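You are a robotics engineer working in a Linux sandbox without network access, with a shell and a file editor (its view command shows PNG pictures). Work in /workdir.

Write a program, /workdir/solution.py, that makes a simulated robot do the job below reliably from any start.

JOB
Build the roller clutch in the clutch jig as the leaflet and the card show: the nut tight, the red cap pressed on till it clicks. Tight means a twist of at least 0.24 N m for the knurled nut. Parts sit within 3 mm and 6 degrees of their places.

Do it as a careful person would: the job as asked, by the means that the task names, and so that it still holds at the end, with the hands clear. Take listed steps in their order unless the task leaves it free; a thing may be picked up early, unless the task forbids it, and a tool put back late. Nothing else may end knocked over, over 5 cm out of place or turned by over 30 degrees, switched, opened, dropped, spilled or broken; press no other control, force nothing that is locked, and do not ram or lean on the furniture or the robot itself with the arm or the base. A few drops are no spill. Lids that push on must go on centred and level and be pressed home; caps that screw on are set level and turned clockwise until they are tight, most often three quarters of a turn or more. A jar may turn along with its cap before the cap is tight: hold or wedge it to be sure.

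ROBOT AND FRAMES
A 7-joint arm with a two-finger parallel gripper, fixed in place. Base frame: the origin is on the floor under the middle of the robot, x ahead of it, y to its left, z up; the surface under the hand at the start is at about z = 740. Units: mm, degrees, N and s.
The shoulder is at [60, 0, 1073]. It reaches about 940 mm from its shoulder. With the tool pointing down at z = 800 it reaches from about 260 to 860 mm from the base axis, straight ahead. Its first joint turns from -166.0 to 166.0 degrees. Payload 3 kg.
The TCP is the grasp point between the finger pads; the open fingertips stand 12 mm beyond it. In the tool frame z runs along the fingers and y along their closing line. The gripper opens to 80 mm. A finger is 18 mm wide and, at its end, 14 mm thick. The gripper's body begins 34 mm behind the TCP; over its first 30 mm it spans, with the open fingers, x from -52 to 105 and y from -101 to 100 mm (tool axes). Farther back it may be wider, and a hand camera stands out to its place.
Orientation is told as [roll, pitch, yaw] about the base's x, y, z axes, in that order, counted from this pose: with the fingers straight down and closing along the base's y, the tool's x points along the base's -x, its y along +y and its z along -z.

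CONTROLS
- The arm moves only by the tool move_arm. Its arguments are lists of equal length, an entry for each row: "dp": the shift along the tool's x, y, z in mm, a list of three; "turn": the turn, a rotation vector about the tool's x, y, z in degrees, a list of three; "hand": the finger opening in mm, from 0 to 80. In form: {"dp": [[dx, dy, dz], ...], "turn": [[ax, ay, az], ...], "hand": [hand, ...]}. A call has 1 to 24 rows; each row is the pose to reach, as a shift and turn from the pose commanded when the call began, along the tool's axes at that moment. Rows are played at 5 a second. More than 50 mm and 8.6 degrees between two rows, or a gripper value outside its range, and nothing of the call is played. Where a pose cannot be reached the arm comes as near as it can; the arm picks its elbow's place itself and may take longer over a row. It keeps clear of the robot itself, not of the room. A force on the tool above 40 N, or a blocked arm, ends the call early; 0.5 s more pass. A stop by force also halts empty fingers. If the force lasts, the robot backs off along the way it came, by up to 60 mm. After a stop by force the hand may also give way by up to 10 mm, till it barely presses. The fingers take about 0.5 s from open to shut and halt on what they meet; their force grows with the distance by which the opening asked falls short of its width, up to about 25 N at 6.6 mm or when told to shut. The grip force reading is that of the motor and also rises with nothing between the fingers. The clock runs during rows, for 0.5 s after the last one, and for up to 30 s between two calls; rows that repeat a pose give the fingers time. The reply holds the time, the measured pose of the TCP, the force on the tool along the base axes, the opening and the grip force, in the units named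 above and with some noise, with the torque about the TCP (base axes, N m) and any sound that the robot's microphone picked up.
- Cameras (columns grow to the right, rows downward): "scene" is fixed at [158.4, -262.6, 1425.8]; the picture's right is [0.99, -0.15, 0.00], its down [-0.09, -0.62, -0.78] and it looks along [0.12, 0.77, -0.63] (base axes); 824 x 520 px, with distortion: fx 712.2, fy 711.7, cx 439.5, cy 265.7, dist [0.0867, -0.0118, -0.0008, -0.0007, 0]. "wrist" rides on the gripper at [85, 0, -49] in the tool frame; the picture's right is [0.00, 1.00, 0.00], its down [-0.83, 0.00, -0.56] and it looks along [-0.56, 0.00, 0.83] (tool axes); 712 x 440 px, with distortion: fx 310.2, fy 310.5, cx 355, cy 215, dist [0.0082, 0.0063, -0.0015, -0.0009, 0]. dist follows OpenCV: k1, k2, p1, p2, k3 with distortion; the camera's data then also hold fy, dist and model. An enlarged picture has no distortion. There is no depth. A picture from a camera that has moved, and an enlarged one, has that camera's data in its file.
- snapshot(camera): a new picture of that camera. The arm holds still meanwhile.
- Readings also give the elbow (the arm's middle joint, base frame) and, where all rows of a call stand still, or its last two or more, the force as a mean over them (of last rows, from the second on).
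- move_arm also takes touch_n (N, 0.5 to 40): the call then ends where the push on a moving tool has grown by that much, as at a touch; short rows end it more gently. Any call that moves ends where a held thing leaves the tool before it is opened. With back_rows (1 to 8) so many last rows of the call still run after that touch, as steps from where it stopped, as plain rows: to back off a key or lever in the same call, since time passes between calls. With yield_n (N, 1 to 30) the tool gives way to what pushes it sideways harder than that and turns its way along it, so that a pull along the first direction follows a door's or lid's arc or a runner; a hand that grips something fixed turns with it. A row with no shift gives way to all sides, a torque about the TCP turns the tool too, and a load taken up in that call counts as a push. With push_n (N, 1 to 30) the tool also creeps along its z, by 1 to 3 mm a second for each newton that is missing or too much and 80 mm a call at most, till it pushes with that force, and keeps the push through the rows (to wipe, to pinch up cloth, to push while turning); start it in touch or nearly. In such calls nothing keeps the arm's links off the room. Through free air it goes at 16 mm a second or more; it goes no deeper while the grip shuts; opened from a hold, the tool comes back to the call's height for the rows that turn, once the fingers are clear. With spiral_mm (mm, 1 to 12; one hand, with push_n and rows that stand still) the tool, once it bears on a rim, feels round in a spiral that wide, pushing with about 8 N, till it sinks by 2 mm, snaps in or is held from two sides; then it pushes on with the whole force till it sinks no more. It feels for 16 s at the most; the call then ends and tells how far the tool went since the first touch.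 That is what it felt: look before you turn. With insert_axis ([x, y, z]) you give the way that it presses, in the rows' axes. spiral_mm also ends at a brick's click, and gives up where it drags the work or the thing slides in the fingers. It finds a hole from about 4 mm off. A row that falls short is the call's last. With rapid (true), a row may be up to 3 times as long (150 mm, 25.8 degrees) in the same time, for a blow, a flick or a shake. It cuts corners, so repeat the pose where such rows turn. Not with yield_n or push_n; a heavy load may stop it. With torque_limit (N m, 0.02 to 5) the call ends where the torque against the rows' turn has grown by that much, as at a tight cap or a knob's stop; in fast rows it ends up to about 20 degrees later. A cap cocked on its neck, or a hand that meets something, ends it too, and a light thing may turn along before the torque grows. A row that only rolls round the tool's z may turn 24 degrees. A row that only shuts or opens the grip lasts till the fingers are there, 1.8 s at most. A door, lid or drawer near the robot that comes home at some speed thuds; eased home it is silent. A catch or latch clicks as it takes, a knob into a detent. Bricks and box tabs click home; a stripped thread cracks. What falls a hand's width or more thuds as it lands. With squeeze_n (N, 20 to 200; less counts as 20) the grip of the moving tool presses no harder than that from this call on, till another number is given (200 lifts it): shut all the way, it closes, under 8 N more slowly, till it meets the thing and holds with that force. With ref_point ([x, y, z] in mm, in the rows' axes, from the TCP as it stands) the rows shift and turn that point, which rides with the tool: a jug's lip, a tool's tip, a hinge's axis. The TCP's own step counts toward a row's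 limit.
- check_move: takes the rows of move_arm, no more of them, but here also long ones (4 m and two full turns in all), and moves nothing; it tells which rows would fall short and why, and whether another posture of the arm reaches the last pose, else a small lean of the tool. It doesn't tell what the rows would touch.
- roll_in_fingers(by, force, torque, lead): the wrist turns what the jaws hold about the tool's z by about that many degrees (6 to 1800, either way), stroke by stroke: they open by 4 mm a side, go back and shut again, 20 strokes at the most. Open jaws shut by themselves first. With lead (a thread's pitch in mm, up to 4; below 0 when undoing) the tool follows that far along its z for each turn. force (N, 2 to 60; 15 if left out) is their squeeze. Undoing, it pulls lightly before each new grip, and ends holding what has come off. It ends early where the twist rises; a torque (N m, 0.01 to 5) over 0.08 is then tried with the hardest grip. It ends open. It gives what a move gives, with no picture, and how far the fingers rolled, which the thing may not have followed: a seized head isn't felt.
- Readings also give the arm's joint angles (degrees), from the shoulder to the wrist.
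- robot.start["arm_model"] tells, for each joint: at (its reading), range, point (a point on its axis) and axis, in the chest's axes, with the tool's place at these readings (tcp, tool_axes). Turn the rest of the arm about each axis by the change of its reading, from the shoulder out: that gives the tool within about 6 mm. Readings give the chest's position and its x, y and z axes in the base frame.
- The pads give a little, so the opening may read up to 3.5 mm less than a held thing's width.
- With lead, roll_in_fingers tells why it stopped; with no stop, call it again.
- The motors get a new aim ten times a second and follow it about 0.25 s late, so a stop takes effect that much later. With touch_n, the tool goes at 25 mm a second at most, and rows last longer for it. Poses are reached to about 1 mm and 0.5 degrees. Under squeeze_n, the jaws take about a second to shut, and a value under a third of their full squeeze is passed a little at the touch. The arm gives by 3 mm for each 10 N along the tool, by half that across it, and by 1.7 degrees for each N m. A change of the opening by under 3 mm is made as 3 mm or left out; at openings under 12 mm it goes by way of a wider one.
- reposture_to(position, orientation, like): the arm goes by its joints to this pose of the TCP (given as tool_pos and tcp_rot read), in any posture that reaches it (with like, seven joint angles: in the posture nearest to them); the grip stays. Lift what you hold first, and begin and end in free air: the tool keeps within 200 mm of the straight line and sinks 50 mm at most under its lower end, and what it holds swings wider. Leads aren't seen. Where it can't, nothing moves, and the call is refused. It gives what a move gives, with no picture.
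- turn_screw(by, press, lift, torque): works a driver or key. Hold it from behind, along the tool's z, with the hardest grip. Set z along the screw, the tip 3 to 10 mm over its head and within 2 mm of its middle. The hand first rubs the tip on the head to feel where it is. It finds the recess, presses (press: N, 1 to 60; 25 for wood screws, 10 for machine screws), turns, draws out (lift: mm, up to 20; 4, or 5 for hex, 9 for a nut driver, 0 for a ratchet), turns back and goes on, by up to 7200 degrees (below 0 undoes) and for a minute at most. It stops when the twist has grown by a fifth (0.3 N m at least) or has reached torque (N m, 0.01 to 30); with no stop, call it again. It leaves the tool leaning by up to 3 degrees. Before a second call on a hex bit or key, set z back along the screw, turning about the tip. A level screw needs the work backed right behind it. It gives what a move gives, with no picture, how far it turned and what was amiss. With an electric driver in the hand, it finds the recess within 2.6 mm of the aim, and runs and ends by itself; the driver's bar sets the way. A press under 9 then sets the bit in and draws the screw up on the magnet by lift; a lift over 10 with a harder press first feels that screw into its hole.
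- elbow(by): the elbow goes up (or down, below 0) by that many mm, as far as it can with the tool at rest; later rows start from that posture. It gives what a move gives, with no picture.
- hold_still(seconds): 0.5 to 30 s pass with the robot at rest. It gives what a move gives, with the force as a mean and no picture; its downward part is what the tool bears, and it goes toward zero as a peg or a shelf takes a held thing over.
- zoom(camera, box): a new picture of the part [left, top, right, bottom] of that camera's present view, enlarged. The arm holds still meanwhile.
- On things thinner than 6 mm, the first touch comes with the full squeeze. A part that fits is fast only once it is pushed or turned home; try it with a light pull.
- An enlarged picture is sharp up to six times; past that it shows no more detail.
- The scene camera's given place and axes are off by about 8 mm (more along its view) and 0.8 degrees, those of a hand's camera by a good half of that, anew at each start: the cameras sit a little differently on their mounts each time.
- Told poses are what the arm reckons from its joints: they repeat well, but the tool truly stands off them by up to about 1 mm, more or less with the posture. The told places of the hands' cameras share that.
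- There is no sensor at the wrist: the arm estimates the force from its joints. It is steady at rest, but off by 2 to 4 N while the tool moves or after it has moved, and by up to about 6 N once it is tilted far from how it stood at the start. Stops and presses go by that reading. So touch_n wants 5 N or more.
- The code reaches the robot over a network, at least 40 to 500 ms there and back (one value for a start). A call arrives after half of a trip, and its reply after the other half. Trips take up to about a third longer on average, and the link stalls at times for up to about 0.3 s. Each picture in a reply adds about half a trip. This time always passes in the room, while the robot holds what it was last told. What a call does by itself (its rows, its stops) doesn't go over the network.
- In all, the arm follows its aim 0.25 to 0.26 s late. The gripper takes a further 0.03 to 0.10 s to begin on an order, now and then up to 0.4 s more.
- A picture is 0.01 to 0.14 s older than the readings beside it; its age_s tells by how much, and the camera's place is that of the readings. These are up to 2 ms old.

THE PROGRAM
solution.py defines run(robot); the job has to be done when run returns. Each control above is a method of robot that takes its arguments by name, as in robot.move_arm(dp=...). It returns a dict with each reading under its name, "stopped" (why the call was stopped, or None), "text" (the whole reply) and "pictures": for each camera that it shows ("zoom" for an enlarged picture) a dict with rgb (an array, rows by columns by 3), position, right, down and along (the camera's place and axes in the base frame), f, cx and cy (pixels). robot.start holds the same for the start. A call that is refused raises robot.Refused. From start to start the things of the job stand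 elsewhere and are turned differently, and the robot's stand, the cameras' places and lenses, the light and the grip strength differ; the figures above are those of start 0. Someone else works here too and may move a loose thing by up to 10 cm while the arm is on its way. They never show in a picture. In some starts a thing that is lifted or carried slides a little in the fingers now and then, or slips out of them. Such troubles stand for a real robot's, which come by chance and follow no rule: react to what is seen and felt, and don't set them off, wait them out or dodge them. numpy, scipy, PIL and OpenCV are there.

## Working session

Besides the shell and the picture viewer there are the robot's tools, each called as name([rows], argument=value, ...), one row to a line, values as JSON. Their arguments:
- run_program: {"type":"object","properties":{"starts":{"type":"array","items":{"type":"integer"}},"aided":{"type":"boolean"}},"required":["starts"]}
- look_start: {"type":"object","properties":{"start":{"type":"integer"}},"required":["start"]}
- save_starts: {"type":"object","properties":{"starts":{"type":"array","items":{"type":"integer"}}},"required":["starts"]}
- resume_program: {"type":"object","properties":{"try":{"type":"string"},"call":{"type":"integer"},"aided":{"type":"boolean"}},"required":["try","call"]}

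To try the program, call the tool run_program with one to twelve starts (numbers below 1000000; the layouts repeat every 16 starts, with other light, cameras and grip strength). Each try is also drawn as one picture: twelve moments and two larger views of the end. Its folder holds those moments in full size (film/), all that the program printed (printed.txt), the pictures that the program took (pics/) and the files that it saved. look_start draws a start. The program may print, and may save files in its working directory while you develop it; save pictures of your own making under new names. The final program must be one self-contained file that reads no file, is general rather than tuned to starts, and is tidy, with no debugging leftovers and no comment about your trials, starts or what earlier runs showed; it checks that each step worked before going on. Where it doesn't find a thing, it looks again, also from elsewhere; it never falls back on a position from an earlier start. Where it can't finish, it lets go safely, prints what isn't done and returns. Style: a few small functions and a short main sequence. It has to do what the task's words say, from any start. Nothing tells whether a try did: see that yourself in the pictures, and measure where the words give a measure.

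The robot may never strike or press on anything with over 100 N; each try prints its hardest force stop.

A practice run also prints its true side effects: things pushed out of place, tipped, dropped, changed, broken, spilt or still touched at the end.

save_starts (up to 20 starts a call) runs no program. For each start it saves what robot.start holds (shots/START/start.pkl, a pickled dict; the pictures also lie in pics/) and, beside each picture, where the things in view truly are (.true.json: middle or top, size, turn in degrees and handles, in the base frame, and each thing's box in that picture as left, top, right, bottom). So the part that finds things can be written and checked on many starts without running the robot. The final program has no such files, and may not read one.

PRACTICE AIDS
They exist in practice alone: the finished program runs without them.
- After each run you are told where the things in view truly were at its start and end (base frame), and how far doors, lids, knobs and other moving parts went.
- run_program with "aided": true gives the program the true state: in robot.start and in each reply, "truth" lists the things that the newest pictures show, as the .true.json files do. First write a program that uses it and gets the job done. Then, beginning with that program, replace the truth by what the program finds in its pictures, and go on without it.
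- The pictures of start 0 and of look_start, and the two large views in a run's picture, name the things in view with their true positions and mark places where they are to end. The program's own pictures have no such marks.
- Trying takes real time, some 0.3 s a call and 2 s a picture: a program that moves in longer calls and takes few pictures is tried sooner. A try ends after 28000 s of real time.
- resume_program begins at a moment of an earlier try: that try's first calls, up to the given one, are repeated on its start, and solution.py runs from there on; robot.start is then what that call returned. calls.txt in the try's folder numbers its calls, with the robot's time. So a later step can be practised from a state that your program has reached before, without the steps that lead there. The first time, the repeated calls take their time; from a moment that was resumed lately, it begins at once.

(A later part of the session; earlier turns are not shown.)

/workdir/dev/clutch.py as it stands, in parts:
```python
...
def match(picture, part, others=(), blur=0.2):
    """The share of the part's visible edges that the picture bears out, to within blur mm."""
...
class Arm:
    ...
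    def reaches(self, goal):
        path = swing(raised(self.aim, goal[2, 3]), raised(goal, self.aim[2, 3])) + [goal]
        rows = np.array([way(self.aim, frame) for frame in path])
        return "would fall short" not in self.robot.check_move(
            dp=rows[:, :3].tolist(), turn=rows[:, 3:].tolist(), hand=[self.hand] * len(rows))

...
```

```bash
cd /workdir; cat dev/watch.py
```

```text
"""dev wrapper: runs clutch.run with logging hooks"""
from harness import *
import clutch as C, traceback
from mech import overlay, show
def hook(owner,name,after):
    f=getattr(owner,name)
    def g(*a,**k):
        r=f(*a,**k); after(r,*a,**k); return r
    setattr(owner,name,g)
S={}
def truth_near(p):
    T=[t for t in (S['spy'].truth or []) if t['name']==p.kind.name]
    if not T: return ''
    t=min(T,key=lambda t:np.linalg.norm(np.array(t['centre'])-p.point())); return f" | T {t['centre']} y{t['yaw']} t{t['tilt']} z{t['foot_top_z']}"
def tag(n): return f"o_{S['spy'].n:04d}_{n}"
def keep(r,*a,**k): S['pic']=r
hook(C.Arm,'picture',keep)
def m(r,pic,guess,*a,**k): S['last']=r; log('      measure',show(r))
hook(C,'measure',m)
def ident(r,b,point,radius,sought=None):
    new=b.loose and b.loose[-1] is not S.get('lastloose')
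    if new: S['lastloose']=b.loose[-1]
    log('IDENT',point,round(radius,1),show(b.loose[-1])+truth_near(b.loose[-1]) if new else None)
hook(C.Bench,'identify',ident)
def survey(r,b):
    S['bench']=b; log('SURVEY',[p.kind.name.split()[-1] for p in b.loose],'missing',[k.name for k in C.KINDS if b.missing(k)])
    im=np.dstack([np.clip(128+b.elbow_room*2,0,255),b.free*120,(b.elbow_room>0)*100]).astype(np.uint8)
    for p in b.others(): cv2.circle(im,tuple(b.plan.cell(p.point())[::-1].astype(int).tolist()),int(p.kind.radius/2),(255,255,255),1)
    cv2.imwrite('o_map.png',im[::-1,::-1])
hook(C.Bench,'survey',survey)
hook(C.Bench,'__init__',lambda r,b,*a: S.update(bench=b))
hook(C,'find_jig',lambda r,arm: log('JIG',show(r),arm.mount))
def easiest(r,b,frames,costs,points):
    f=frames[r]; log('EASIEST',f[:3,3],'twist',round(C.twist_of(f)),'lean',round(np.degrees(np.arcsin(f[2,0]))),'room',np.array(b.room([f],points[r] if points.ndim==3 else points)).ravel(),'strain',round(C.strain(f),1),'cost',round(costs[r],1))
hook(C.Bench,'easiest',easiest)
def sight(r,b,part,span):
    log('SIGHT',r is not None,show(part)+truth_near(part))
    if r is None: overlay(S['pic'],[part],tag('nosight'))
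hook(C,'sight',sight)
hook(C,'take',lambda r,b,part: log('TAKE',r,show(part),'held',b.arm.held and show(b.arm.held)))
CASES=[]
def case(what,**k):
    p=S['pic']; q={a:b for a,b in p.shot.items() if a!='rgb'}; q['png']=cv2.imencode('.png',p.rgb)[1]
    CASES.append(dict(what=what,n=S['spy'].n,pic=q,mount=S['bench'].arm.mount,frame=p.fingers.frame,opening=p.fingers.opening,truth=S['spy'].truth,**k))
PK=lambda p:([C.JIG,*C.KINDS].index(p.kind) if p.kind in [C.JIG,*C.KINDS] else -1,p.frame.copy())
_ch=C.check_hold
def check_hold(arm):
    before=arm.held.frame.copy(); r=_ch(arm); w=C.Part(arm.held.kind,arm.frame@arm.held.frame)
    log('INHAND',r,show(arm.held,before)+truth_near(w)); overlay(S['pic'],[w],tag('hand')); case('hand',held=(PK(arm.held)[0],before)); return r
C.check_hold=check_hold
hook(C.Arm,'unwind',lambda r,a: S['spy'].n>CHAOS.get('calls',9999) and 1/0)
hook(C,'set_down',lambda r,b: log('SETDOWN',r))
def pack(p):
    q={a:b for a,b in p.shot.items() if a!='rgb'}; q['png']=cv2.imencode('.png',p.rgb)[1]; return dict(pic=q,mount=S['bench'].arm.mount,frame=p.fingers.frame,opening=p.fingers.opening)
_fa=C.fallen
def fallen(pictures,kinds,point,span,heights,known,possible):
    t=time.process_time(); r=_fa(pictures,kinds,point,span,heights,known,possible); b=S['bench']; S['views']=pictures
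    CASES.append(dict(what='fallen',n=S['spy'].n,views=[pack(p) for p in pictures],kinds=[PK(C.Part(k,np.eye(4)))[0] for k in kinds],point=point,span=span,heights=heights,stack=[PK(p) for p in b.stack],loose=[PK(p) for p in b.loose],truth=S['spy'].truth))
    log('FALLEN',kinds[0].name,point,round(span),heights,'cpu %.0f'%(time.process_time()-t),r and (round(r.score,2),round(r.tilt))); return r
C.fallen=fallen
_lo=C.Bench.locate
def locate(b,kind,point,span):
    S['views']=[]; r=_lo(b,kind,point,span); new=[r] if r else []
    log('LOCATE',*[f"{np.round(p.point(),1)} tilt {p.tilt:.0f} s{p.score:.2f}"+truth_near(p) for p in new])
    for i,p in enumerate(S['views']): overlay(p,new,tag(f'loc{i}'))
    return r
C.Bench.locate=locate
_lw=C.lower
def lower(arm,goal,beyond):
    off=CHAOS.get('off',{}).pop(arm.held.kind.name.split()[-1],0)
    if off:
        a=S['rng'].uniform(0,6.3); d=off*np.array([np.cos(a),np.sin(a),0]); goal=C.shifted(goal,d); arm.move(C.shifted(arm.aim,d),rest=1); log('CHAOS off',d)
    return _lw(arm,goal,beyond)
C.lower=lower
CHAOS=dict(p=0,lean=0,kinds=None,frac=(.15,1),last=None)
_tr=C.Bench.travel
def travel(b,goal,hand=None):
    a=b.arm; rng=S['rng']; key=len(b.stack)
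    if a.held and key not in S['done'] and a.held.kind.name.split()[-1] in (CHAOS['kinds'] or [a.held.kind.name.split()[-1]]):
        S['done'].add(key)
        if rng.random()<CHAOS.get(a.held.kind.name.split()[-1],CHAOS['p']):
            pts=np.vstack([C.hand_points(0),C.carried(a.held.frame,a.held.kind.edges[::4,:3])]); path=b.route(goal,pts); k=max(2,min(int(round(rng.uniform(*CHAOS['frac'])*8)),8))
            lean=C.pose(pitch=-35*(a.held.kind.neck!=() and rng.random()<CHAOS['lean']))
            log('CHAOS',a.held.kind.name,k); print('chaos',a.held.kind.name.split()[-1],k,end='; ')
            a.move(*path[:k-1],path[k-1]@lean,step=25); a.held=None
            a.move(path[k]@lean,step=25,hand=a.width+10); a.grip(0); raise C.Dropped('(on purpose)')
    return _tr(b,goal,hand)
C.Bench.travel=travel
_tn=C.tighten_nut
def tighten(b):
    if CHAOS['last']: raise C.Unfinished('(end of practice)')
    _tn(b)
C.tighten_nut=tighten
def review(r,b,pic,hiding=()):
    log('REVIEW',show(b.stack[0]))
hook(C,'review',review)
hook(C,'best_turn',lambda r,b,h: log('RELEASE',r))
hook(C,'lower',lambda r,arm,goal,beyond: log('LOWER',r,'off',arm.frame[:3,3]-goal[:3,3]))
def inspect(r,b,new):
    log('INSPECT',r,show(new,b.stack[0].frame)+truth_near(new)); overlay(S['pic'],b.stack[1:]+[new]*(not r),tag('built')); case('built',stack=[PK(p) for p in b.stack],new=PK(new),ok=r)
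hook(C,'inspect',inspect)
def dropped(self,*a):
    Exception.__init__(self,*a); log('EVENT',type(self).__name__,*a); 'purpose' in a[0] or 'a place' in a[0] or print('event:',*a)
C.Unfinished.__init__=dropped
def run(robot):
    S['rng']=np.random.default_rng(int(time.time()*1000)%100000); S['done']=set(); S['spy']=spy=Spy(robot); t=time.time()
    try: C.run(spy)
    except C.Unfinished as e: print('UNFINISHED',e); log('UNFINISHED',e)
    except Exception: log(traceback.format_exc()); print(traceback.format_exc()[-150:])
    pickle.dump(CASES,open('cases.pkl','wb'))
    log('WALL',round(time.time()-t),{k:round(v) for k,v in spy.wall.items()})
```

```bash
cd /workdir; cat dev/harness.py; for s in 14 11; do echo == $s; cat runs/026_start$s/printed.txt; grep -n -i "force\b\|above\|40 N\|stopped\|STOP" runs/026_start$s/log.txt | grep -v "touch" | cut -c1-260 | head -30; done
```

```text
import sys,time,pickle,os,glob,importlib
import numpy as np, cv2
sys.path.insert(0,'/workdir/dev')
KNOWN={'stopped','text','t','tool_pos','tcp_rot','wrist_force','wrist_torque','opening','grasp_force','joint angles','elbow','chest position','chest axes','truth','pictures','arm_model',"joints allow a turn about the tool's z of",'taken'}
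LOG=open('log.txt','a',buffering=1)
def log(*a):
    with np.printoptions(precision=2,suppress=True,linewidth=250): print(*a,file=LOG)
class Spy:
    def __init__(s,robot,n=0):
        s._r=robot; s.start=robot.start; s.Refused=robot.Refused; s.n=n; s.truth=robot.start.get('truth'); s.states={}; s.seen={}; s.last=robot.start; s.wall={}
    def __getattr__(s,name):
        def f(**kw):
            s.n+=1
            t0=time.time(); r=getattr(s._r,name)(**kw); s.wall[name]=s.wall.get(name,0)+time.time()-t0
            if r.get('truth'): s.truth=r['truth']; s.seen.update({t['name']:t for t in r['truth']})
            if 'tool_pos' in r: s.last=r
            s.states[s.n]=dict(tool_pos=s.last['tool_pos'],tcp_rot=s.last['tcp_rot'],opening=s.last['opening'],truth=r.get('truth') if name in('zoom','snapshot') else None)
            o={k:v for k,v in kw.items() if k not in('dp','turn','hand')}
            if 'dp' in kw: o={'n':len(kw['dp']),'d':np.round(kw['dp'][-1],1).tolist(),'h':round(kw['hand'][-1],1),**o}
            if 'tool_pos' in r: log(f"  #{s.n} t{r['t']}",name[:6],o,'->',r['tool_pos'],r['tcp_rot'],'F',r['wrist_force'],'Tz',r['wrist_torque'][2],'op',r['opening'],r['grasp_force'],'j3',r['joint angles'][2],r['stopped'] or '',{k:v for k,v in r.items() if k not in KNOWN} or '')
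            else: log(f"  #{s.n}",name,o, '' if name in('zoom','snapshot') else r['text'])
            return r
        return f
    def dump(s): pickle.dump(s.states,open('states.pkl','wb'))
== 14
chaos roller 2; chaos cover 2; chaos nut 2; The clutch is built: the nut is tight and the cap has clicked.
2:  #2 t5.2 move_a {'n': 18, 'd': [34.1, 148.9, 0.0], 'h': 80.0} -> [-64.9, 546.0, 1109.6] [0.1, 24.0, 102.9] F [0.9, -1.1, -0.2] Tz 0.1 op 80.0 0.2 j3 27.6  {'mean force': [0.67, -1.12, 0.33]}
40:  #17 t35.6 move_a {'n': 18, 'd': [0.0, -0.1, -0.0], 'h': 80.0} -> [305.4, 484.1, 844.2] [-0.1, -0.1, 63.3] F [-0.6, -0.6, -0.5] Tz 0.13 op 80.0 0.1 j3 0.7  {'mean force': [-0.44, -0.73, -0.43]}
48:  #20 t41.1 move_a {'n': 10, 'd': [103.2, 1.0, 0.0], 'h': 80.0} -> [258.7, 393.3, 1110.1] [-0.1, 24.1, 63.1] F [0.5, -0.7, 0.8] Tz 0.05 op 80.0 0.0 j3 4.0  {'mean force': [0.17, -0.53, 0.76]}
146:  #38 t54.7 move_a {'n': 10, 'd': [-13.6, -221.9, -6.0], 'h': 80.0} -> [463.4, 306.2, 1109.6] [0.0, 24.0, 37.2] F [-1.9, 1.2, 0.7] Tz 0.12 op 80.0 0.1 j3 -7.5  {'mean force': [-1.77, 0.59, 0.98]}
148:  #40 t58.0 move_a {'n': 10, 'd': [-67.2, 282.8, -30.0], 'h': 80.0} -> [350.9, 576.3, 1109.7] [0.0, 23.8, 63.2] F [-0.4, 0.2, 0.5] Tz 0.05 op 80.0 0.1 j3 1.0  {'mean force': [-0.58, -0.63, 0.6]}
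150:  #42 t61.3 move_a {'n': 10, 'd': [173.8, 221.9, 77.3], 'h': 80.0} -> [66.9, 505.7, 1110.1] [0.2, 24.0, 89.3] F [0.7, -0.8, -0.2] Tz 0.02 op 80.0 0.1 j3 15.1  {'mean force': [0.11, -1.07, -0.02]}
164:  #50 t70.6 move_a {'n': 2, 'd': [0.0, 0.0, 0.0], 'h': 0.0} -> [32.2, 652.2, 790.8] [0.0, 0.2, 54.7] F [0.6, -2.1, 2.1] Tz 0.07 op 17.7 41.3 j3 7.5  {'mean force': [0.55, -2.07, 2.07]}
169:  #52 t75.3 move_a {'n': 20, 'd': [-13.1, -320.3, -40.9], 'h': 0.0} -> [300.5, 478.3, 831.4] [-0.3, 0.0, 45.0] F [-1.2, -0.2, -2.8] Tz 0.02 op 17.7 41.2 j3 3.7  {'mean force': [-0.92, -0.28, -2.66]}
179:  #58 t97.5 move_a {'n': 2, 'd': [0.0, -0.0, 0.0], 'h': 24.0} -> [301.7, 478.0, 800.2] [-0.1, -0.2, 45.0] F [-0.2, -0.3, 0.3] Tz 0.12 op 23.6 0.1 j3 4.0  {'mean force': [-0.24, -0.22, -0.14]}
181:  #60 t99.8 move_a {'n': 2, 'd': [-0.0, 0.0, 0.0], 'h': 80.0} -> [303.5, 476.1, 848.5] [-0.5, -0.5, 45.0] F [0.7, -1.2, -1.5] Tz 0.07 op 80.0 0.0 j3 4.6  {'mean force': [0.69, -1.16, -1.57]}
197:  #68 t108.0 move_a {'n': 2, 'd': [0.0, 0.0, 0.0], 'h': 0.0} -> [101.0, 525.7, 755.3] [-0.1, 0.1, 90.1] F [-0.5, 0.9, 1.2] Tz 0.01 op 31.1 41.1 j3 12.1  {'mean force': [-0.35, 0.21, 1.13]}
203:  #71 t114.1 move_a {'n': 3, 'd': [-6.2, -11.3, 0.0], 'h': 0.0} -> [301.3, 477.8, 862.0] [-0.1, -0.2, 45.0] F [-0.4, -1.5, -0.7] Tz 0.06 op 31.1 41.0 j3 6.2  {'mean force': [-0.55, -1.45, -0.95]}
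212:  #76 t119.6 move_a {'n': 2, 'd': [0.0, 0.0, 0.0], 'h': 39.0} -> [301.4, 478.3, 797.5] [-0.1, -0.2, 45.0] F [-0.3, -0.8, 0.7] Tz -0.01 op 39.0 0.0 j3 5.1  {'mean force': [-0.4, -0.88, 0.73]}
214:  #78 t122.1 move_a {'n': 2, 'd': [-0.0, 0.0, 0.0], 'h': 80.0} -> [301.0, 477.7, 881.5] [-0.1, -0.2, 45.0] F [0.7, 0.3, -1.0] Tz 0.1 op 80.0 0.0 j3 7.2  {'mean force': [0.76, 0.26, -1.09]}
231:  #86 t130.8 move_a {'n': 2, 'd': [0.0, -0.0, 0.0], 'h': 0.0} -> [234.4, 351.1, 770.5] [0.0, 0.0, 59.7] F [-1.8, -4.0, 0.7] Tz -0.06 op 7.7 40.8 j3 3.0  {'mean force': [-0.72, -3.06, 1.13]}
236:  #88 t134.7 move_a {'n': 15, 'd': [-142.8, 44.4, -107.1], 'h': 0.0} -> [267.8, 497.7, 877.4] [0.3, 0.0, 59.8] F [-0.3, -1.5, -6.3] Tz 0.14 op 7.7 40.8 j3 10.4  {'mean force': [-0.1, -1.2, -6.27]}
245:  #93 t140.6 move_a {'n': 2, 'd': [0.0, 0.0, 0.0], 'h': 13.0} -> [267.9, 497.3, 802.1] [0.0, -0.1, 59.9] F [-0.2, 0.0, 0.2] Tz 0.04 op 12.7 0.1 j3 8.5  {'mean force': [-0.03, 0.0, -0.08]}
247:  #95 t143.3 move_a {'n': 2, 'd': [0.0, -0.0, 0.0], 'h': 80.0} -> [266.9, 497.0, 896.5] [0.1, -0.1, 59.9] F [-0.4, -0.7, -0.7] Tz 0.08 op 79.6 0.0 j3 11.7  {'mean force': [-0.39, -0.75, -0.66]}
267:  #103 t152.7 move_a {'n': 2, 'd': [0.0, 0.0, 0.0], 'h': 0.0} -> [187.9, 605.8, 763.0] [-0.1, -0.1, 63.1] F [-0.5, -0.4, -0.8] Tz 0.13 op 40.9 41.2 j3 9.2  {'mean force': [-0.4, -0.98, -0.36]}
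272:  #105 t156.5 move_a {'n': 15, 'd': [61.7, -159.3, -107.1], 'h': 0.0} -> [301.5, 478.5, 870.5] [-0.3, 0.2, 45.1] F [-0.4, -0.7, -2.8] Tz 0.01 op 40.6 40.0 j3 7.6  {'mean force': [-0.34, -0.51, -2.66]}
283:  #111 t162.8 move_a {'n': 2, 'd': [0.0, 0.0, 0.0], 'h': 47.0} -> [302.3, 478.3, 816.5] [0.0, -0.1, 44.7] F [-1.1, -1.6, 1.3] Tz 0.15 op 46.6 0.1 j3 5.1  {'mean force': [-1.71, -1.37, 0.98]}
285:  #113 t165.3 move_a {'n': 2, 'd': [0.0, 0.0, 0.0], 'h': 80.0} -> [302.2, 477.7, 895.7] [0.1, -0.1, 44.7] F [0.1, 0.3, -1.1] Tz -0.06 op 79.6 0.1 j3 6.8  {'mean force': [0.19, 0.17, -1.04]}
304:  #121 t174.5 move_a {'n': 2, 'd': [0.0, 0.0, 0.0], 'h': 0.0} -> [445.4, 231.5, 765.5] [-0.2, -0.1, 0.1] F [0.0, -0.5, 1.2] Tz 0.17 op 9.7 40.8 j3 -5.2  {'mean force': [0.08, -0.5, 1.18]}
319:  #129 t185.2 move_a {'n': 2, 'd': [0.0, -0.0, 0.0], 'h': 18.0} -> [314.4, 504.4, 815.9] [0.1, 0.1, 60.4] F [1.2, -0.3, 1.2] Tz 0.08 op 17.6 0.1 j3 6.5  {'mean force': [1.26, -0.21, 1.17]}
321:  #131 t187.6 move_a {'n': 2, 'd': [-0.0, -0.0, 0.0], 'h': 80.0} -> [314.6, 504.7, 863.9] [0.1, 0.1, 60.3] F [-0.1, -0.1, -1.9] Tz 0.01 op 79.8 0.2 j3 7.6  {'mean force': [-0.12, -0.18, -2.02]}
341:  #139 t196.4 move_a {'n': 2, 'd': [0.0, 0.0, 0.0], 'h': 0.0} -> [293.2, 254.1, 766.6] [0.0, 0.0, 44.9] F [-2.1, -1.4, 1.6] Tz 0.13 op 10.0 41.0 j3 0.3 stopped in row 2: the force on the tool passed its limit at 40 N (the readings are from after the stop);
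346:  #141 t201.6 move_a {'n': 20, 'd': [-145.7, 168.3, -109.7], 'h': 0.0} -> [277.3, 476.2, 876.0] [0.1, 0.0, 3.1] F [-0.2, -1.7, -0.4] Tz 0.13 op 10.0 40.8 j3 12.9  {'stops so far': '1, the hardest at 40 N'}
347:  #142 t203.0 move_a {'n': 4, 'd': [0.3, 14.8, 30.0], 'h': 0.0} -> [276.7, 491.4, 846.6] [0.2, 0.0, 0.2] F [0.0, -0.2, 0.8] Tz 0.05 op 10.0 40.8 j3 11.7  {'stops so far': '1, the hardest at 40 N'}
353:  #145 t204.6 move_a {'n': 2, 'd': [0.5, 0.0, 11.1], 'h': 0.0} -> [276.1, 491.1, 835.3] [0.1, 0.0, 0.2] F [-0.2, -0.4, 1.1] Tz 0.11 op 10.0 40.8 j3 11.3  {'stops so far': '1, the hardest at 40 N'}
356:  #147 t207.0 move_a {'n': 2, 'd': [0.0, 0.0, 0.0], 'h': 18.0} -> [275.8, 491.4, 816.4] [0.2, 0.0, 0.2] F [-1.0, -0.9, 1.9] Tz 0.04 op 18.0 0.0 j3 10.6  {'mean force': [-1.01, -0.81, 1.77], 'stops so far': '1, the hardest at 40 N'}
== 11
event: the clutch drum slipped out of the fingers
chaos spring 4; chaos cap 4; event: the way is blocked
Not done: the way is blocked. Not built in: thread cap.
2:  #2 t5.4 move_a {'n': 18, 'd': [0.7, 65.4, 0.0], 'h': 80.0} -> [53.8, 559.8, 1110.1] [0.1, 23.9, 90.8] F [1.4, -1.3, 1.0] Tz -0.07 op 80.0 0.0 j3 9.4  {'mean force': [1.5, -1.52, 1.14]}
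28:  #13 t27.4 move_a {'n': 6, 'd': [-7.4, 4.6, -2.8], 'h': 80.0} -> [255.2, 571.0, 872.1] [0.1, 25.2, 156.0] F [2.2, -0.1, 0.7] Tz -0.13 op 80.0 0.0 j3 3.6  {'mean force': [2.39, -0.26, 0.66]}
40:  #17 t36.7 move_a {'n': 18, 'd': [-0.0, -0.0, 0.0], 'h': 80.0} -> [305.4, 548.7, 844.5] [-0.2, -0.1, 65.8] F [1.5, 0.3, 2.2] Tz -0.13 op 80.0 0.0 j3 -3.3  {'mean force': [1.4, 0.4, 2.04]}
48:  #20 t42.4 move_a {'n': 10, 'd': [110.8, 2.9, -0.0], 'h': 80.0} -> [257.7, 448.5, 1110.8] [0.1, 24.0, 66.4] F [1.6, 0.8, 1.6] Tz -0.18 op 80.0 0.1 j3 -0.2  {'mean force': [1.56, 0.43, 1.66]}
155:  #41 t61.8 move_a {'n': 10, 'd': [-8.5, 282.8, -3.7], 'h': 80.0} -> [319.8, 589.9, 1109.6] [0.0, 24.0, 66.0] F [0.9, -0.2, 1.2] Tz -0.05 op 80.0 0.1 j3 -3.6  {'mean force': [0.85, -0.24, 1.52]}
163:  #44 t66.5 move_a {'n': 10, 'd': [120.9, 250.0, 53.8], 'h': 80.0} -> [37.8, 570.1, 1109.5] [-0.1, 24.2, 92.0] F [1.6, -0.1, 1.5] Tz -0.04 op 80.0 0.1 j3 7.0  {'mean force': [1.35, -0.35, 1.33]}
178:  #53 t78.4 move_a {'n': 2, 'd': [0.0, 0.0, -0.0], 'h': 0.0} -> [328.1, 695.3, 790.6] [-0.1, 0.2, 12.4] F [2.8, 0.4, 2.5] Tz -0.13 op 17.7 42.6 j3 -8.8  {'mean force': [2.88, 0.49, 2.5]}
183:  #55 t81.5 move_a {'n': 12, 'd': [57.1, -137.2, -39.3], 'h': 0.0} -> [301.3, 549.1, 830.0] [-0.3, 0.0, 44.6] F [0.8, 0.0, -1.1] Tz -0.11 op 17.7 42.9 j3 -5.6  {'mean force': [0.88, -0.38, -0.96]}
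192:  #60 t85.9 move_a {'n': 2, 'd': [0.0, 0.0, 0.0], 'h': 24.0} -> [301.4, 548.9, 799.7] [-0.1, 0.0, 44.9] F [1.3, -0.6, 2.2] Tz 0.02 op 23.6 0.1 j3 -4.8  {'mean force': [1.19, -0.74, 2.15]}
194:  #62 t88.5 move_a {'n': 2, 'd': [-0.0, 0.0, 0.0], 'h': 80.0} -> [301.8, 549.0, 849.3] [-0.1, 0.0, 44.9] F [1.8, 0.7, 1.0] Tz -0.19 op 80.0 0.1 j3 -5.1  {'mean force': [1.86, 1.11, 1.14]}
210:  #70 t96.6 move_a {'n': 2, 'd': [0.0, 0.0, -0.0], 'h': 0.0} -> [49.8, 709.1, 757.2] [-0.1, 0.0, 90.0] F [0.8, 2.3, 0.8] Tz -0.16 op 31.0 43.3 j3 4.7  {'mean force': [0.83, 1.9, 1.06]}
216:  #73 t102.8 move_a {'n': 3, 'd': [-3.2, -18.4, 0.0], 'h': 0.0} -> [302.1, 548.9, 864.0] [0.1, 0.1, 44.9] F [0.7, -0.9, 0.8] Tz -0.15 op 31.0 43.1 j3 -5.6  {'mean force': [0.34, -0.8, 0.78]}
225:  #78 t108.3 move_a {'n': 2, 'd': [0.0, 0.0, 0.0], 'h': 39.0} -> [301.9, 549.1, 799.6] [0.1, 0.1, 44.9] F [-0.1, -0.1, 2.3] Tz -0.11 op 39.0 0.1 j3 -4.3  {'mean force': [0.07, -0.21, 2.09]}
227:  #80 t110.9 move_a {'n': 2, 'd': [-0.0, -0.0, 0.0], 'h': 80.0} -> [301.8, 548.7, 883.4] [0.1, 0.1, 44.9] F [1.3, 0.3, 1.2] Tz -0.04 op 79.8 0.1 j3 -4.7  {'mean force': [1.47, 0.42, 1.21]}
244:  #88 t119.5 move_a {'n': 2, 'd': [0.0, -0.0, -0.0], 'h': 0.0} -> [188.3, 746.5, 771.2] [0.0, 0.0, 30.0] F [0.6, -1.1, 3.4] Tz -0.11 op 7.7 43.4 j3 -3.8  {'mean force': [1.0, -0.21, 2.96]}
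249:  #90 t122.1 move_a {'n': 20, 'd': [-18.9, -244.9, -107.3], 'h': 0.0} -> [212.3, 710.5, 879.1] [0.3, -0.1, 35.1] F [-0.2, 1.6, 2.6] Tz -0.17 op 0.0 33.2 j3 -4.7 stopped in row 8: the held thing left the tool; the commanded pose is now the measured one {'st
292:  #110 t150.4 move_a {'n': 7, 'd': [0.0, -0.0, 0.0], 'h': 80.0} -> [225.5, 715.7, 871.1] [0.0, 0.1, 136.9] F [1.4, -0.8, 1.5] Tz 0.02 op 80.0 0.1 j3 13.2  {'mean force': [1.39, -0.75, 1.55]}
307:  #118 t164.2 move_a {'n': 2, 'd': [0.0, 0.0, 0.0], 'h': 0.0} -> [259.0, 697.3, 772.1] [0.0, 0.1, 75.0] F [1.8, -1.1, 4.5] Tz -0.07 op 7.7 43.2 j3 3.0  {'mean force': [2.0, 0.46, 3.72]}
312:  #120 t168.2 move_a {'n': 15, 'd': [141.3, -117.8, -107.1], 'h': 0.0} -> [336.4, 529.6, 878.1] [0.0, 0.2, 59.8] F [1.0, 0.3, -3.5] Tz -0.04 op 7.7 43.2 j3 -1.1  {'mean force': [1.45, -0.06, -3.8]}
321:  #125 t174.6 move_a {'n': 2, 'd': [-0.0, 0.0, 0.0], 'h': 13.0} -> [336.5, 529.9, 805.3] [0.0, -0.1, 59.8] F [1.3, 0.6, 2.1] Tz 0.03 op 12.7 0.0 j3 -2.1  {'mean force': [1.19, 0.7, 1.75]}
323:  #127 t177.4 move_a {'n': 2, 'd': [0.0, 0.0, 0.0], 'h': 80.0} -> [336.3, 529.9, 898.2] [0.0, -0.1, 59.8] F [-0.2, 0.1, 0.2] Tz -0.03 op 79.8 0.0 j3 -1.9  {'mean force': [-0.27, 0.21, 0.37]}
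343:  #135 t187.1 move_a {'n': 2, 'd': [0.0, 0.0, 0.0], 'h': 0.0} -> [190.6, 378.0, 764.9] [-0.2, 0.2, 43.0] F [0.7, -0.7, 2.6] Tz -0.15 op 40.9 43.0 j3 -0.5  {'mean force': [0.65, -0.55, 2.66]}
349:  #138 t193.0 move_a {'n': 3, 'd': [-12.5, 2.7, 0.0], 'h': 0.0} -> [301.9, 549.8, 873.2] [0.0, -0.1, 44.6] F [2.1, -0.5, -0.4] Tz -0.11 op 40.9 42.9 j3 -2.1  {'mean force': [2.26, -0.44, -0.51]}
360:  #144 t199.5 move_a {'n': 2, 'd': [0.0, 0.0, 0.0], 'h': 47.0} -> [302.6, 548.9, 817.1] [0.0, -0.1, 45.1] F [2.0, -0.4, 2.6] Tz 0.03 op 46.9 0.1 j3 -1.4  {'mean force': [1.82, -0.26, 1.98]}
362:  #146 t201.9 move_a {'n': 2, 'd': [0.0, 0.0, 0.0], 'h': 80.0} -> [302.3, 548.8, 892.4] [0.1, -0.2, 45.1] F [2.1, 1.0, 0.0] Tz -0.2 op 79.9 0.1 j3 -1.2  {'mean force': [2.04, 0.9, -0.08]}
381:  #154 t211.0 move_a {'n': 2, 'd': [0.0, 0.0, 0.0], 'h': 0.0} -> [441.8, 331.4, 766.3] [0.0, -0.1, 45.1] F [1.4, 1.3, 2.9] Tz -0.2 op 10.0 43.0 j3 -5.8  {'mean force': [1.48, 1.21, 2.77]}
396:  #162 t221.7 move_a {'n': 2, 'd': [-0.0, 0.0, 0.0], 'h': 18.0} -> [315.2, 575.3, 817.6] [0.2, 0.0, 59.9] F [1.9, 0.5, 2.2] Tz 0.02 op 18.0 0.0 j3 0.5  {'mean force': [1.92, 0.55, 2.0]}
398:  #164 t224.1 move_a {'n': 2, 'd': [0.0, -0.0, 0.0], 'h': 80.0} -> [315.2, 575.8, 864.3] [0.2, 0.0, 59.9] F [1.3, 0.6, 1.8] Tz -0.03 op 80.0 0.1 j3 0.8  {'mean force': [1.18, 0.42, 1.71]}
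418:  #172 t233.3 move_a {'n': 2, 'd': [0.0, 0.0, 0.0], 'h': 0.0} -> [94.4, 539.6, 766.4] [0.1, -0.1, 90.1] F [0.7, 0.4, 2.2] Tz -0.22 op 9.3 43.2 j3 6.0  {'mean force': [0.54, 0.21, 2.17]}
426:  #176 t238.0 move_a {'n': 2, 'd': [-0.0, 0.0, 0.0], 'h': 0.0} -> [185.3, 551.0, 861.2] [0.1, 0.1, 112.5] F [0.8, -0.5, 2.9] Tz -0.04 op 0.0 33.3 j3 11.5  {'mean force': [0.77, -0.48, 2.63]}
```

```bash
cd /workdir; cat > dev/lg.py <<'EOF'
"""compact log viewer: lg.py RUN from to   (call numbers)"""
import sys,re,glob
run=sys.argv[1]; a,b=int(sys.argv[2]),int(sys.argv[3])
r,s=run.split('s'); f=f'/workdir/runs/{r}_start{s}/log.txt'
n=0
for l in open(f):
    m=re.match(r'  #(\d+) ',l)
    if m: n=int(m.group(1))
    if a<=n<=b and (not l.startswith('      measure') or len(sys.argv)>4):
        l=re.sub(r"\{'mean force[^}]*\}|\{'stops so far[^}]*\}|'|\(the readings are from after the stop\)|; the commanded pose is now the measured one",'',l.rstrip())
        l=re.sub(r' Tz \S+','',l); l=l.replace(', ',',').replace('move_a ','')
        if 'check_move' in l: l=l[:70]
        if ' zoom ' in l: l=l[:12]
        print(l[:250])
EOF
grep -n "passed its limit" runs/026_start*/log.txt | cut -c1-120; python3 dev/lg.py 026s14 132 141
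```

```text
runs/026_start11/log.txt:989:  #436 t759.1 move_a {'n': 6, 'd': [-2.1, 24.1, 52.7], 'h': 0.0} -> [235.7, 426.7, 788.7] [
runs/026_start11/log.txt:1052:  #468 t818.8 move_a {'n': 2, 'd': [-17.2, -0.0, 14.5], 'h': 0.0} -> [235.7, 428.2, 791.9]
runs/026_start11/log.txt:1055:  #471 t827.0 move_a {'n': 4, 'd': [-54.1, 0.0, 45.4], 'h': 0.0} -> [236.1, 428.3, 791.6] 
runs/026_start11/log.txt:1061:  #475 t835.4 move_a {'n': 4, 'd': [-54.4, 0.0, 45.7], 'h': 0.0} -> [235.3, 427.8, 790.1] 
runs/026_start14/log.txt:341:  #139 t196.4 move_a {'n': 2, 'd': [0.0, 0.0, 0.0], 'h': 0.0} -> [293.2, 254.1, 766.6] [0.0
  #132 zoom 
REVIEW clutch jig [301.64 478.37 740.38] ypr [44.99 -0.   -0.  ] s0.00
INSPECT True rubber spring [26.95  9.4  37.56] ypr [15.33  0.   -0.  ] s0.69 | T [314.0,504.0,788.0] y-74.0 t0 z[778.0,798.0]
  #133 check_move {n: 9,d: [228.9,-106.1,98.9],h: 80.0} every row is i
EASIEST [293.48 253.22 765.13] twist -2 lean 0 room [ 15.01 141.53 165.13] strain 0.0 cost 0.0
  #134 t192.2 {n: 11,d: [228.9,-106.1,23.9],h: 80.0} -> [293.3,253.0,840.6] [0.0,-0.2,45.2] F [0.0,-0.8,-0.4] op 79.8 0.1 j3 2.7
  #135 zoom 
SIGHT True rubber spring [293.1  253.26 740.13] ypr [ 0. -0. -0.] s0.68 | T [294.0,253.0,750.0] y116.0 t0 z[740.0,760.0]
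  #136 t193.7 {n: 3,d: [0.2,0.3,57.0],h: 24.0} -> [293.1,252.9,783.5] [0.0,0.1,44.9] F [-0.4,-0.5,-0.2] op 24.5 0.1 j3 1.3
  #137 zoom 
SIGHT True rubber spring [292.95 253.13 740.13] ypr [ 0. -0. -0.] s0.68 | T [294.0,253.0,750.0] y116.0 t0 z[740.0,760.0]
  #138 t195.4 {n: 4,d: [-0.3,0.0,18.4],h: 24.0,touch_n: 8} -> [293.3,253.2,765.0] [0.0,0.1,44.8] F [0.5,-0.2,-0.1] op 24.5 0.0 j3 0.2
  #139 t196.4 {n: 2,d: [0.0,0.0,0.0],h: 0.0} -> [293.2,254.1,766.6] [0.0,0.0,44.9] F [-2.1,-1.4,1.6] op 10.0 41.0 j3 0.3 stopped in row 2: the force on the tool passed its limit at 40 N  
TAKE True rubber spring [293.28 253.43 739.74] ypr [ 0. -0. -0.] s0.68 held rubber spring [ 0.42  0.   26.86] ypr [-180.    0. -180.] s0.00
  #140 check_move {n: 9,d: [-155.4,179.5,-59.3],h: 0.0} every row is i
EASIEST [276.61 490.96 825.9 ] twist -66 lean 0 room [ 10.22 140.58 188.49] strain 1.3 cost 55.0
RELEASE 225
  #141 t201.6 {n: 20,d: [-145.7,168.3,-109.7],h: 0.0} -> [277.3,476.2,876.0] [0.1,0.0,3.1] F [-0.2,-1.7,-0.4] op 10.0 40.8 j3 12.9  
```

```bash
cd /workdir; python3 dev/lg.py 026s11 415 480 | grep -v "zoom\|check_move" | cut -c1-230
```

```text
  #415 t720.6 {n: 10,d: [-0.3,0.7,0.2],h: 80.0} -> [416.8,478.8,1109.3] [0.1,24.0,53.2] F [0.8,0.0,-0.8] op 80.0 0.0 j3 11.0  
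  #416 snapshot {camera: wrist}
IDENT [516.04 533.54 741.13] 12.3 None
EASIEST [568.6  488.61 903.18] twist -84 lean 24 room [50.    7.21 87.87] strain 1.7 cost 13.5
  #419 t726.9 {n: 20,d: [-140.7,-115.1,73.1],h: 80.0} -> [568.6,489.7,986.1] [0.2,24.0,-40.2] F [1.1,0.9,2.4] op 80.0 0.0 j3 0.5
  #420 t728.1 {n: 3,d: [-33.6,-0.0,75.5],h: 80.0} -> [568.2,488.9,903.0] [0.2,23.9,-40.2] F [2.6,0.2,1.3] op 80.0 0.0 j3 1.2
EASIEST [516.04 533.54 862.88] twist -30 lean 0 room [50.   14.14 76.44] strain 0.6 cost 9.0
  #423 t733.2 {n: 20,d: [95.6,0.1,-44.9],h: 80.0} -> [515.6,534.4,983.4] [0.1,0.0,19.4] F [3.4,0.2,0.5] op 80.0 0.0 j3 2.6
  #424 t734.6 {n: 4,d: [0.0,0.0,120.2],h: 80.0} -> [515.8,534.3,862.7] [0.1,0.0,19.4] F [1.0,1.0,2.3] op 80.0 0.1 j3 2.6
EASIEST [516.04 533.54 862.88] twist 30 lean 0 room [50.   16.   86.09] strain 0.6 cost 9.0
  #427 t737.7 {n: 11,d: [0.0,-0.1,-0.0],h: 80.0} -> [516.1,534.2,863.0] [-0.2,0.1,79.4] F [0.4,-0.3,1.6] op 80.0 0.1 j3 13.6  
FALLEN thread cap [516.04 533.54 747.88] 18 [0.] cpu 7 (np.float64(0.96),179)
LOCATE [510.9 532.5 748. ] tilt 179 s0.96 | T [511.0,532.0,747.0] y-72.0 t180 z[740.0,753.0]
EASIEST [509.26 530.74 759.35] twist -5 lean -16 room [13.91 43.86 71.34] strain 0.1 cost -23.1
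  #430 t748.4 {n: 11,d: [4.0,6.2,28.5],h: 80.0} -> [509.1,531.1,834.4] [0.7,-15.7,44.8] F [2.6,1.4,-0.1] op 80.0 0.0 j3 4.8
  #431 t749.6 {n: 3,d: [15.4,-0.5,54.9],h: 31.0} -> [509.0,531.0,777.5] [0.8,-15.7,44.8] F [3.2,-0.1,2.6] op 31.2 0.1 j3 3.7
  #432 t751.0 {n: 4,d: [4.9,-0.2,17.3],h: 31.0,touch_n: 8} -> [509.5,530.9,759.2] [0.8,-15.7,44.8] F [2.4,-0.4,1.0] op 31.2 0.0 j3 3.3
  #433 t752.2 {n: 2,d: [0.0,0.0,0.0],h: 0.0} -> [509.3,530.9,759.3] [0.8,-15.7,44.8] F [2.8,-0.9,1.1] op 17.1 42.8 j3 3.3  
TAKE True thread cap [510.97 532.5  754.7 ] ypr [180.    -0.59 179.88] s0.96 held thread cap [-0.98 -0.    5.05] ypr [46.13 11.24 11.46] s0.00
EASIEST [229.21 412.63 757.33] twist 0 lean -22 room [  4.81 273.31 289.25] strain 0.0 cost 0.0
  #435 t757.3 {n: 20,d: [207.1,106.4,-123.5],h: 0.0} -> [269.7,440.7,823.2] [0.1,33.6,62.0] F [2.4,-1.9,0.9] op 17.1 43.0 j3 13.3
  #436 t759.1 {n: 6,d: [-2.1,24.1,52.7],h: 0.0} -> [235.7,426.7,788.7] [0.3,50.0,67.9] F [2.3,-1.8,0.4] op 17.1 42.8 j3 12.2 stopped in row 6: the force on the tool passed its limit at 40 N  
  #437 t761.5 {n: 8,d: [246.1,1.1,-206.5],h: 0.0} -> [234.1,426.7,1110.9] [0.2,49.8,67.9] F [3.1,-0.9,-1.0] op 17.1 42.9 j3 16.4  
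  #438 t766.1 {n: 20,d: [-201.1,-1.4,167.3],h: 0.0} -> [236.2,427.9,849.5] [-0.3,50.1,67.5] F [2.1,-1.8,1.6] op 17.1 43.4 j3 13.4  
  #439 t767.5 {n: 4,d: [-54.5,-0.0,45.7],h: 0.0} -> [236.2,428.0,777.9] [-0.3,50.1,67.5] F [1.9,-0.8,2.6] op 17.1 42.9 j3 12.6  
  #440 t768.8 {n: 11,d: [-16.0,0.2,13.4],h: 0.0,touch_n: 6} -> [236.1,427.8,775.3] [-0.4,49.2,67.4] F [0.6,-3.9,1.4] op 17.1 43.0 j3 12.6 stopped in row 4: the force on the tool changed by as much as was asked; the commanded pose 
  #441 t770.8 {n: 2,d: [0.0,-0.0,0.0],h: 31.0} -> [236.1,428.4,775.4] [-0.3,49.8,67.4] F [2.4,-1.7,0.1] op 31.0 0.0 j3 12.6  
  #442 t772.6 {n: 6,d: [57.5,-0.1,-48.2],h: 31.0} -> [236.1,428.0,850.4] [-0.3,49.8,67.5] F [1.8,-1.6,-1.2] op 31.0 0.0 j3 14.0  
SETDOWN [232.04 419.54 741.13]
  #443 t774.4 {n: 6,d: [198.8,-0.4,-167.0],h: 80.0} -> [235.7,428.2,1110.1] [-0.3,49.6,67.4] F [1.3,-0.9,0.5] op 79.8 0.0 j3 17.1  
  #444 t777.0 {n: 10,d: [6.0,0.2,7.2],h: 80.0} -> [231.8,419.7,1110.1] [-0.1,24.1,67.7] F [2.9,0.1,-1.4] op 79.8 0.0 j3 16.9  
  #445 snapshot {camera: wrist}
IDENT [230.04 409.54 741.13] 12.2 None
IDENT [110.04 737.54 741.13] 50.4 None
IDENT [-151.96  759.54  741.13] 7.8 None
IDENT [-183.96  791.54  741.13] 8.2 None
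EASIEST [256.55 473.4  903.18] twist 0 lean 24 room [ 50.   137.19 301.24] strain 0.0 cost 0.0
  #451 t784.8 {n: 15,d: [-138.2,-2.2,164.9],h: 80.0} -> [256.7,473.2,902.9] [-0.1,24.2,67.2] F [0.7,-1.4,1.1] op 79.8 0.1 j3 14.6  
EASIEST [230.04 409.54 862.88] twist -90 lean 0 room [ 50.   263.04 325.34] strain 1.8 cost 0.0
  #454 t789.4 {n: 19,d: [46.7,0.0,64.9],h: 80.0} -> [230.1,409.9,862.9] [0.0,0.0,-22.7] F [1.0,-0.7,1.5] op 79.8 0.1 j3 12.4  
EASIEST [230.04 409.54 862.88] twist 60 lean 0 room [ 50.   261.63 323.93] strain 1.2 cost 4.5
  #458 t794.4 {n: 20,d: [-0.0,-0.0,0.0],h: 80.0} -> [230.5,410.3,863.1] [0.1,0.1,96.3] F [1.6,-0.3,0.5] op 79.8 0.0 j3 23.6  
  #459 t796.4 {n: 7,d: [0.0,0.0,0.0],h: 80.0} -> [230.3,409.7,863.0] [0.1,0.2,127.4] F [1.0,0.3,1.5] op 79.8 0.1 j3 26.7  
FALLEN thread cap [230.04 409.54 747.88] 18 [0.] cpu 8 (np.float64(0.82),180)
LOCATE [228.  409.7 747.9] tilt 180 s0.82 | T [228.0,409.0,747.0] y-73.0 t180 z[740.0,753.0]
EASIEST [226.76 407.55 759.29] twist -8 lean -16 room [ 14.61 273.64 291.69] strain 0.2 cost -23.6
  #462 t808.9 {n: 19,d: [-0.4,3.8,28.6],h: 80.0} -> [227.6,407.2,834.4] [0.2,-16.0,59.9] F [2.0,0.3,2.5] op 79.8 0.0 j3 -8.5  
  #463 t810.1 {n: 3,d: [15.6,0.0,54.8],h: 31.0} -> [227.1,407.1,777.3] [0.0,-15.8,59.8] F [2.2,1.5,1.9] op 31.5 0.1 j3 -24.3  
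  #464 t811.5 {n: 4,d: [4.9,0.0,17.3],h: 31.0,touch_n: 8} -> [226.9,408.0,759.7] [0.0,-15.8,59.8] F [2.4,-0.4,1.5] op 31.5 0.0 j3 -25.3  
  #465 t812.7 {n: 2,d: [-0.0,-0.0,0.0],h: 0.0} -> [226.9,407.9,759.7] [0.0,-15.8,59.8] F [2.4,-0.2,1.2] op 17.8 42.7 j3 -25.3  
TAKE True thread cap [227.99 409.68 754.65] ypr [0.0000e+00 1.2000e-01 1.7984e+02] s0.82 held thread cap [-0.64  0.    5.43] ypr [-119.03   -7.92  -13.95] s0.00
EASIEST [229.21 412.63 757.34] twist 0 lean -22 room [  4.85 273.31 289.25] strain 0.0 cost 0.0
  #467 t817.8 {n: 20,d: [-33.3,2.8,-33.7],h: 0.0} -> [236.0,429.2,800.7] [0.0,50.3,67.5] F [2.7,-1.0,-0.1] op 17.8 42.8 j3 20.0  
  #468 t818.8 {n: 2,d: [-17.2,-0.0,14.5],h: 0.0} -> [235.7,428.2,791.9] [-0.2,49.4,67.2] F [2.3,-1.0,2.5] op 17.8 43.8 j3 19.8 stopped in row 2: the force on the tool passed its limit at 40 N  
  #469 t821.0 {n: 8,d: [243.0,-0.1,-204.3],h: 0.0} -> [235.3,428.8,1107.8] [0.0,50.1,67.5] F [1.5,-0.7,0.1] op 17.8 43.3 j3 24.8  
  #470 t825.6 {n: 20,d: [-198.7,-0.5,166.0],h: 0.0} -> [236.7,429.5,848.6] [0.0,50.2,67.5] F [2.3,-2.2,1.1] op 17.7 43.1 j3 21.9  
  #471 t827.0 {n: 4,d: [-54.1,0.0,45.4],h: 0.0} -> [236.1,428.3,791.6] [-0.2,49.4,67.3] F [1.7,-2.3,1.5] op 17.7 42.7 j3 20.6 stopped in row 4: the force on the tool passed its limit at 40 N  
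  #472 t829.2 {n: 8,d: [243.5,-0.2,-205.7],h: 0.0} -> [236.7,429.4,1109.5] [0.0,49.9,67.5] F [2.6,-1.7,-1.1] op 17.7 43.1 j3 25.6  
EVENT OutOfReach the way is blocked
EASIEST [229.21 412.63 757.34] twist 0 lean -22 room [  4.85 273.31 289.25] strain 0.0 cost 0.0
  #474 t834.0 {n: 20,d: [-199.0,0.4,168.2],h: 0.0} -> [235.8,428.6,849.1] [0.0,50.0,67.5] F [2.0,-1.2,-1.1] op 17.7 42.6 j3 22.6  
  #475 t835.4 {n: 4,d: [-54.4,0.0,45.7],h: 0.0} -> [235.3,427.8,790.1] [0.0,50.0,67.5] F [0.8,-1.2,0.7] op 17.7 42.8 j3 21.1 stopped in row 4: the force on the tool passed its limit at 40 N  
  #476 t837.6 {n: 8,d: [244.4,0.0,-205.1],h: 0.0} -> [235.7,428.9,1109.8] [0.0,49.9,67.5] F [1.9,-0.4,0.1] op 17.7 43.1 j3 26.4  
  #477 t842.2 {n: 20,d: [-199.7,-0.0,167.5],h: 0.0} -> [236.0,428.5,848.2] [0.0,50.0,67.5] F [2.4,-0.7,-0.2] op 17.7 43.4 j3 23.1  
  #478 t843.6 {n: 4,d: [-54.5,-0.0,45.7],h: 0.0} -> [236.2,428.3,777.0] [0.0,49.9,67.5] F [3.3,-1.5,1.7] op 17.7 42.5 j3 21.2  
  #479 t844.7 {n: 11,d: [-16.0,0.1,13.4],h: 0.0,touch_n: 6} -> [235.8,428.9,775.4] [0.0,49.8,67.4] F [1.5,-2.7,0.4] op 17.7 42.8 j3 21.2 stopped in row 3: the force on the tool changed by as much as was asked; the commanded pose n
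  #480 t845.9 {n: 2,d: [0.0,0.0,0.0],h: 31.0} -> [235.9,428.8,775.5] [-0.5,49.9,67.0] F [0.9,-1.8,1.8] op 30.7 0.0 j3 21.1  
```

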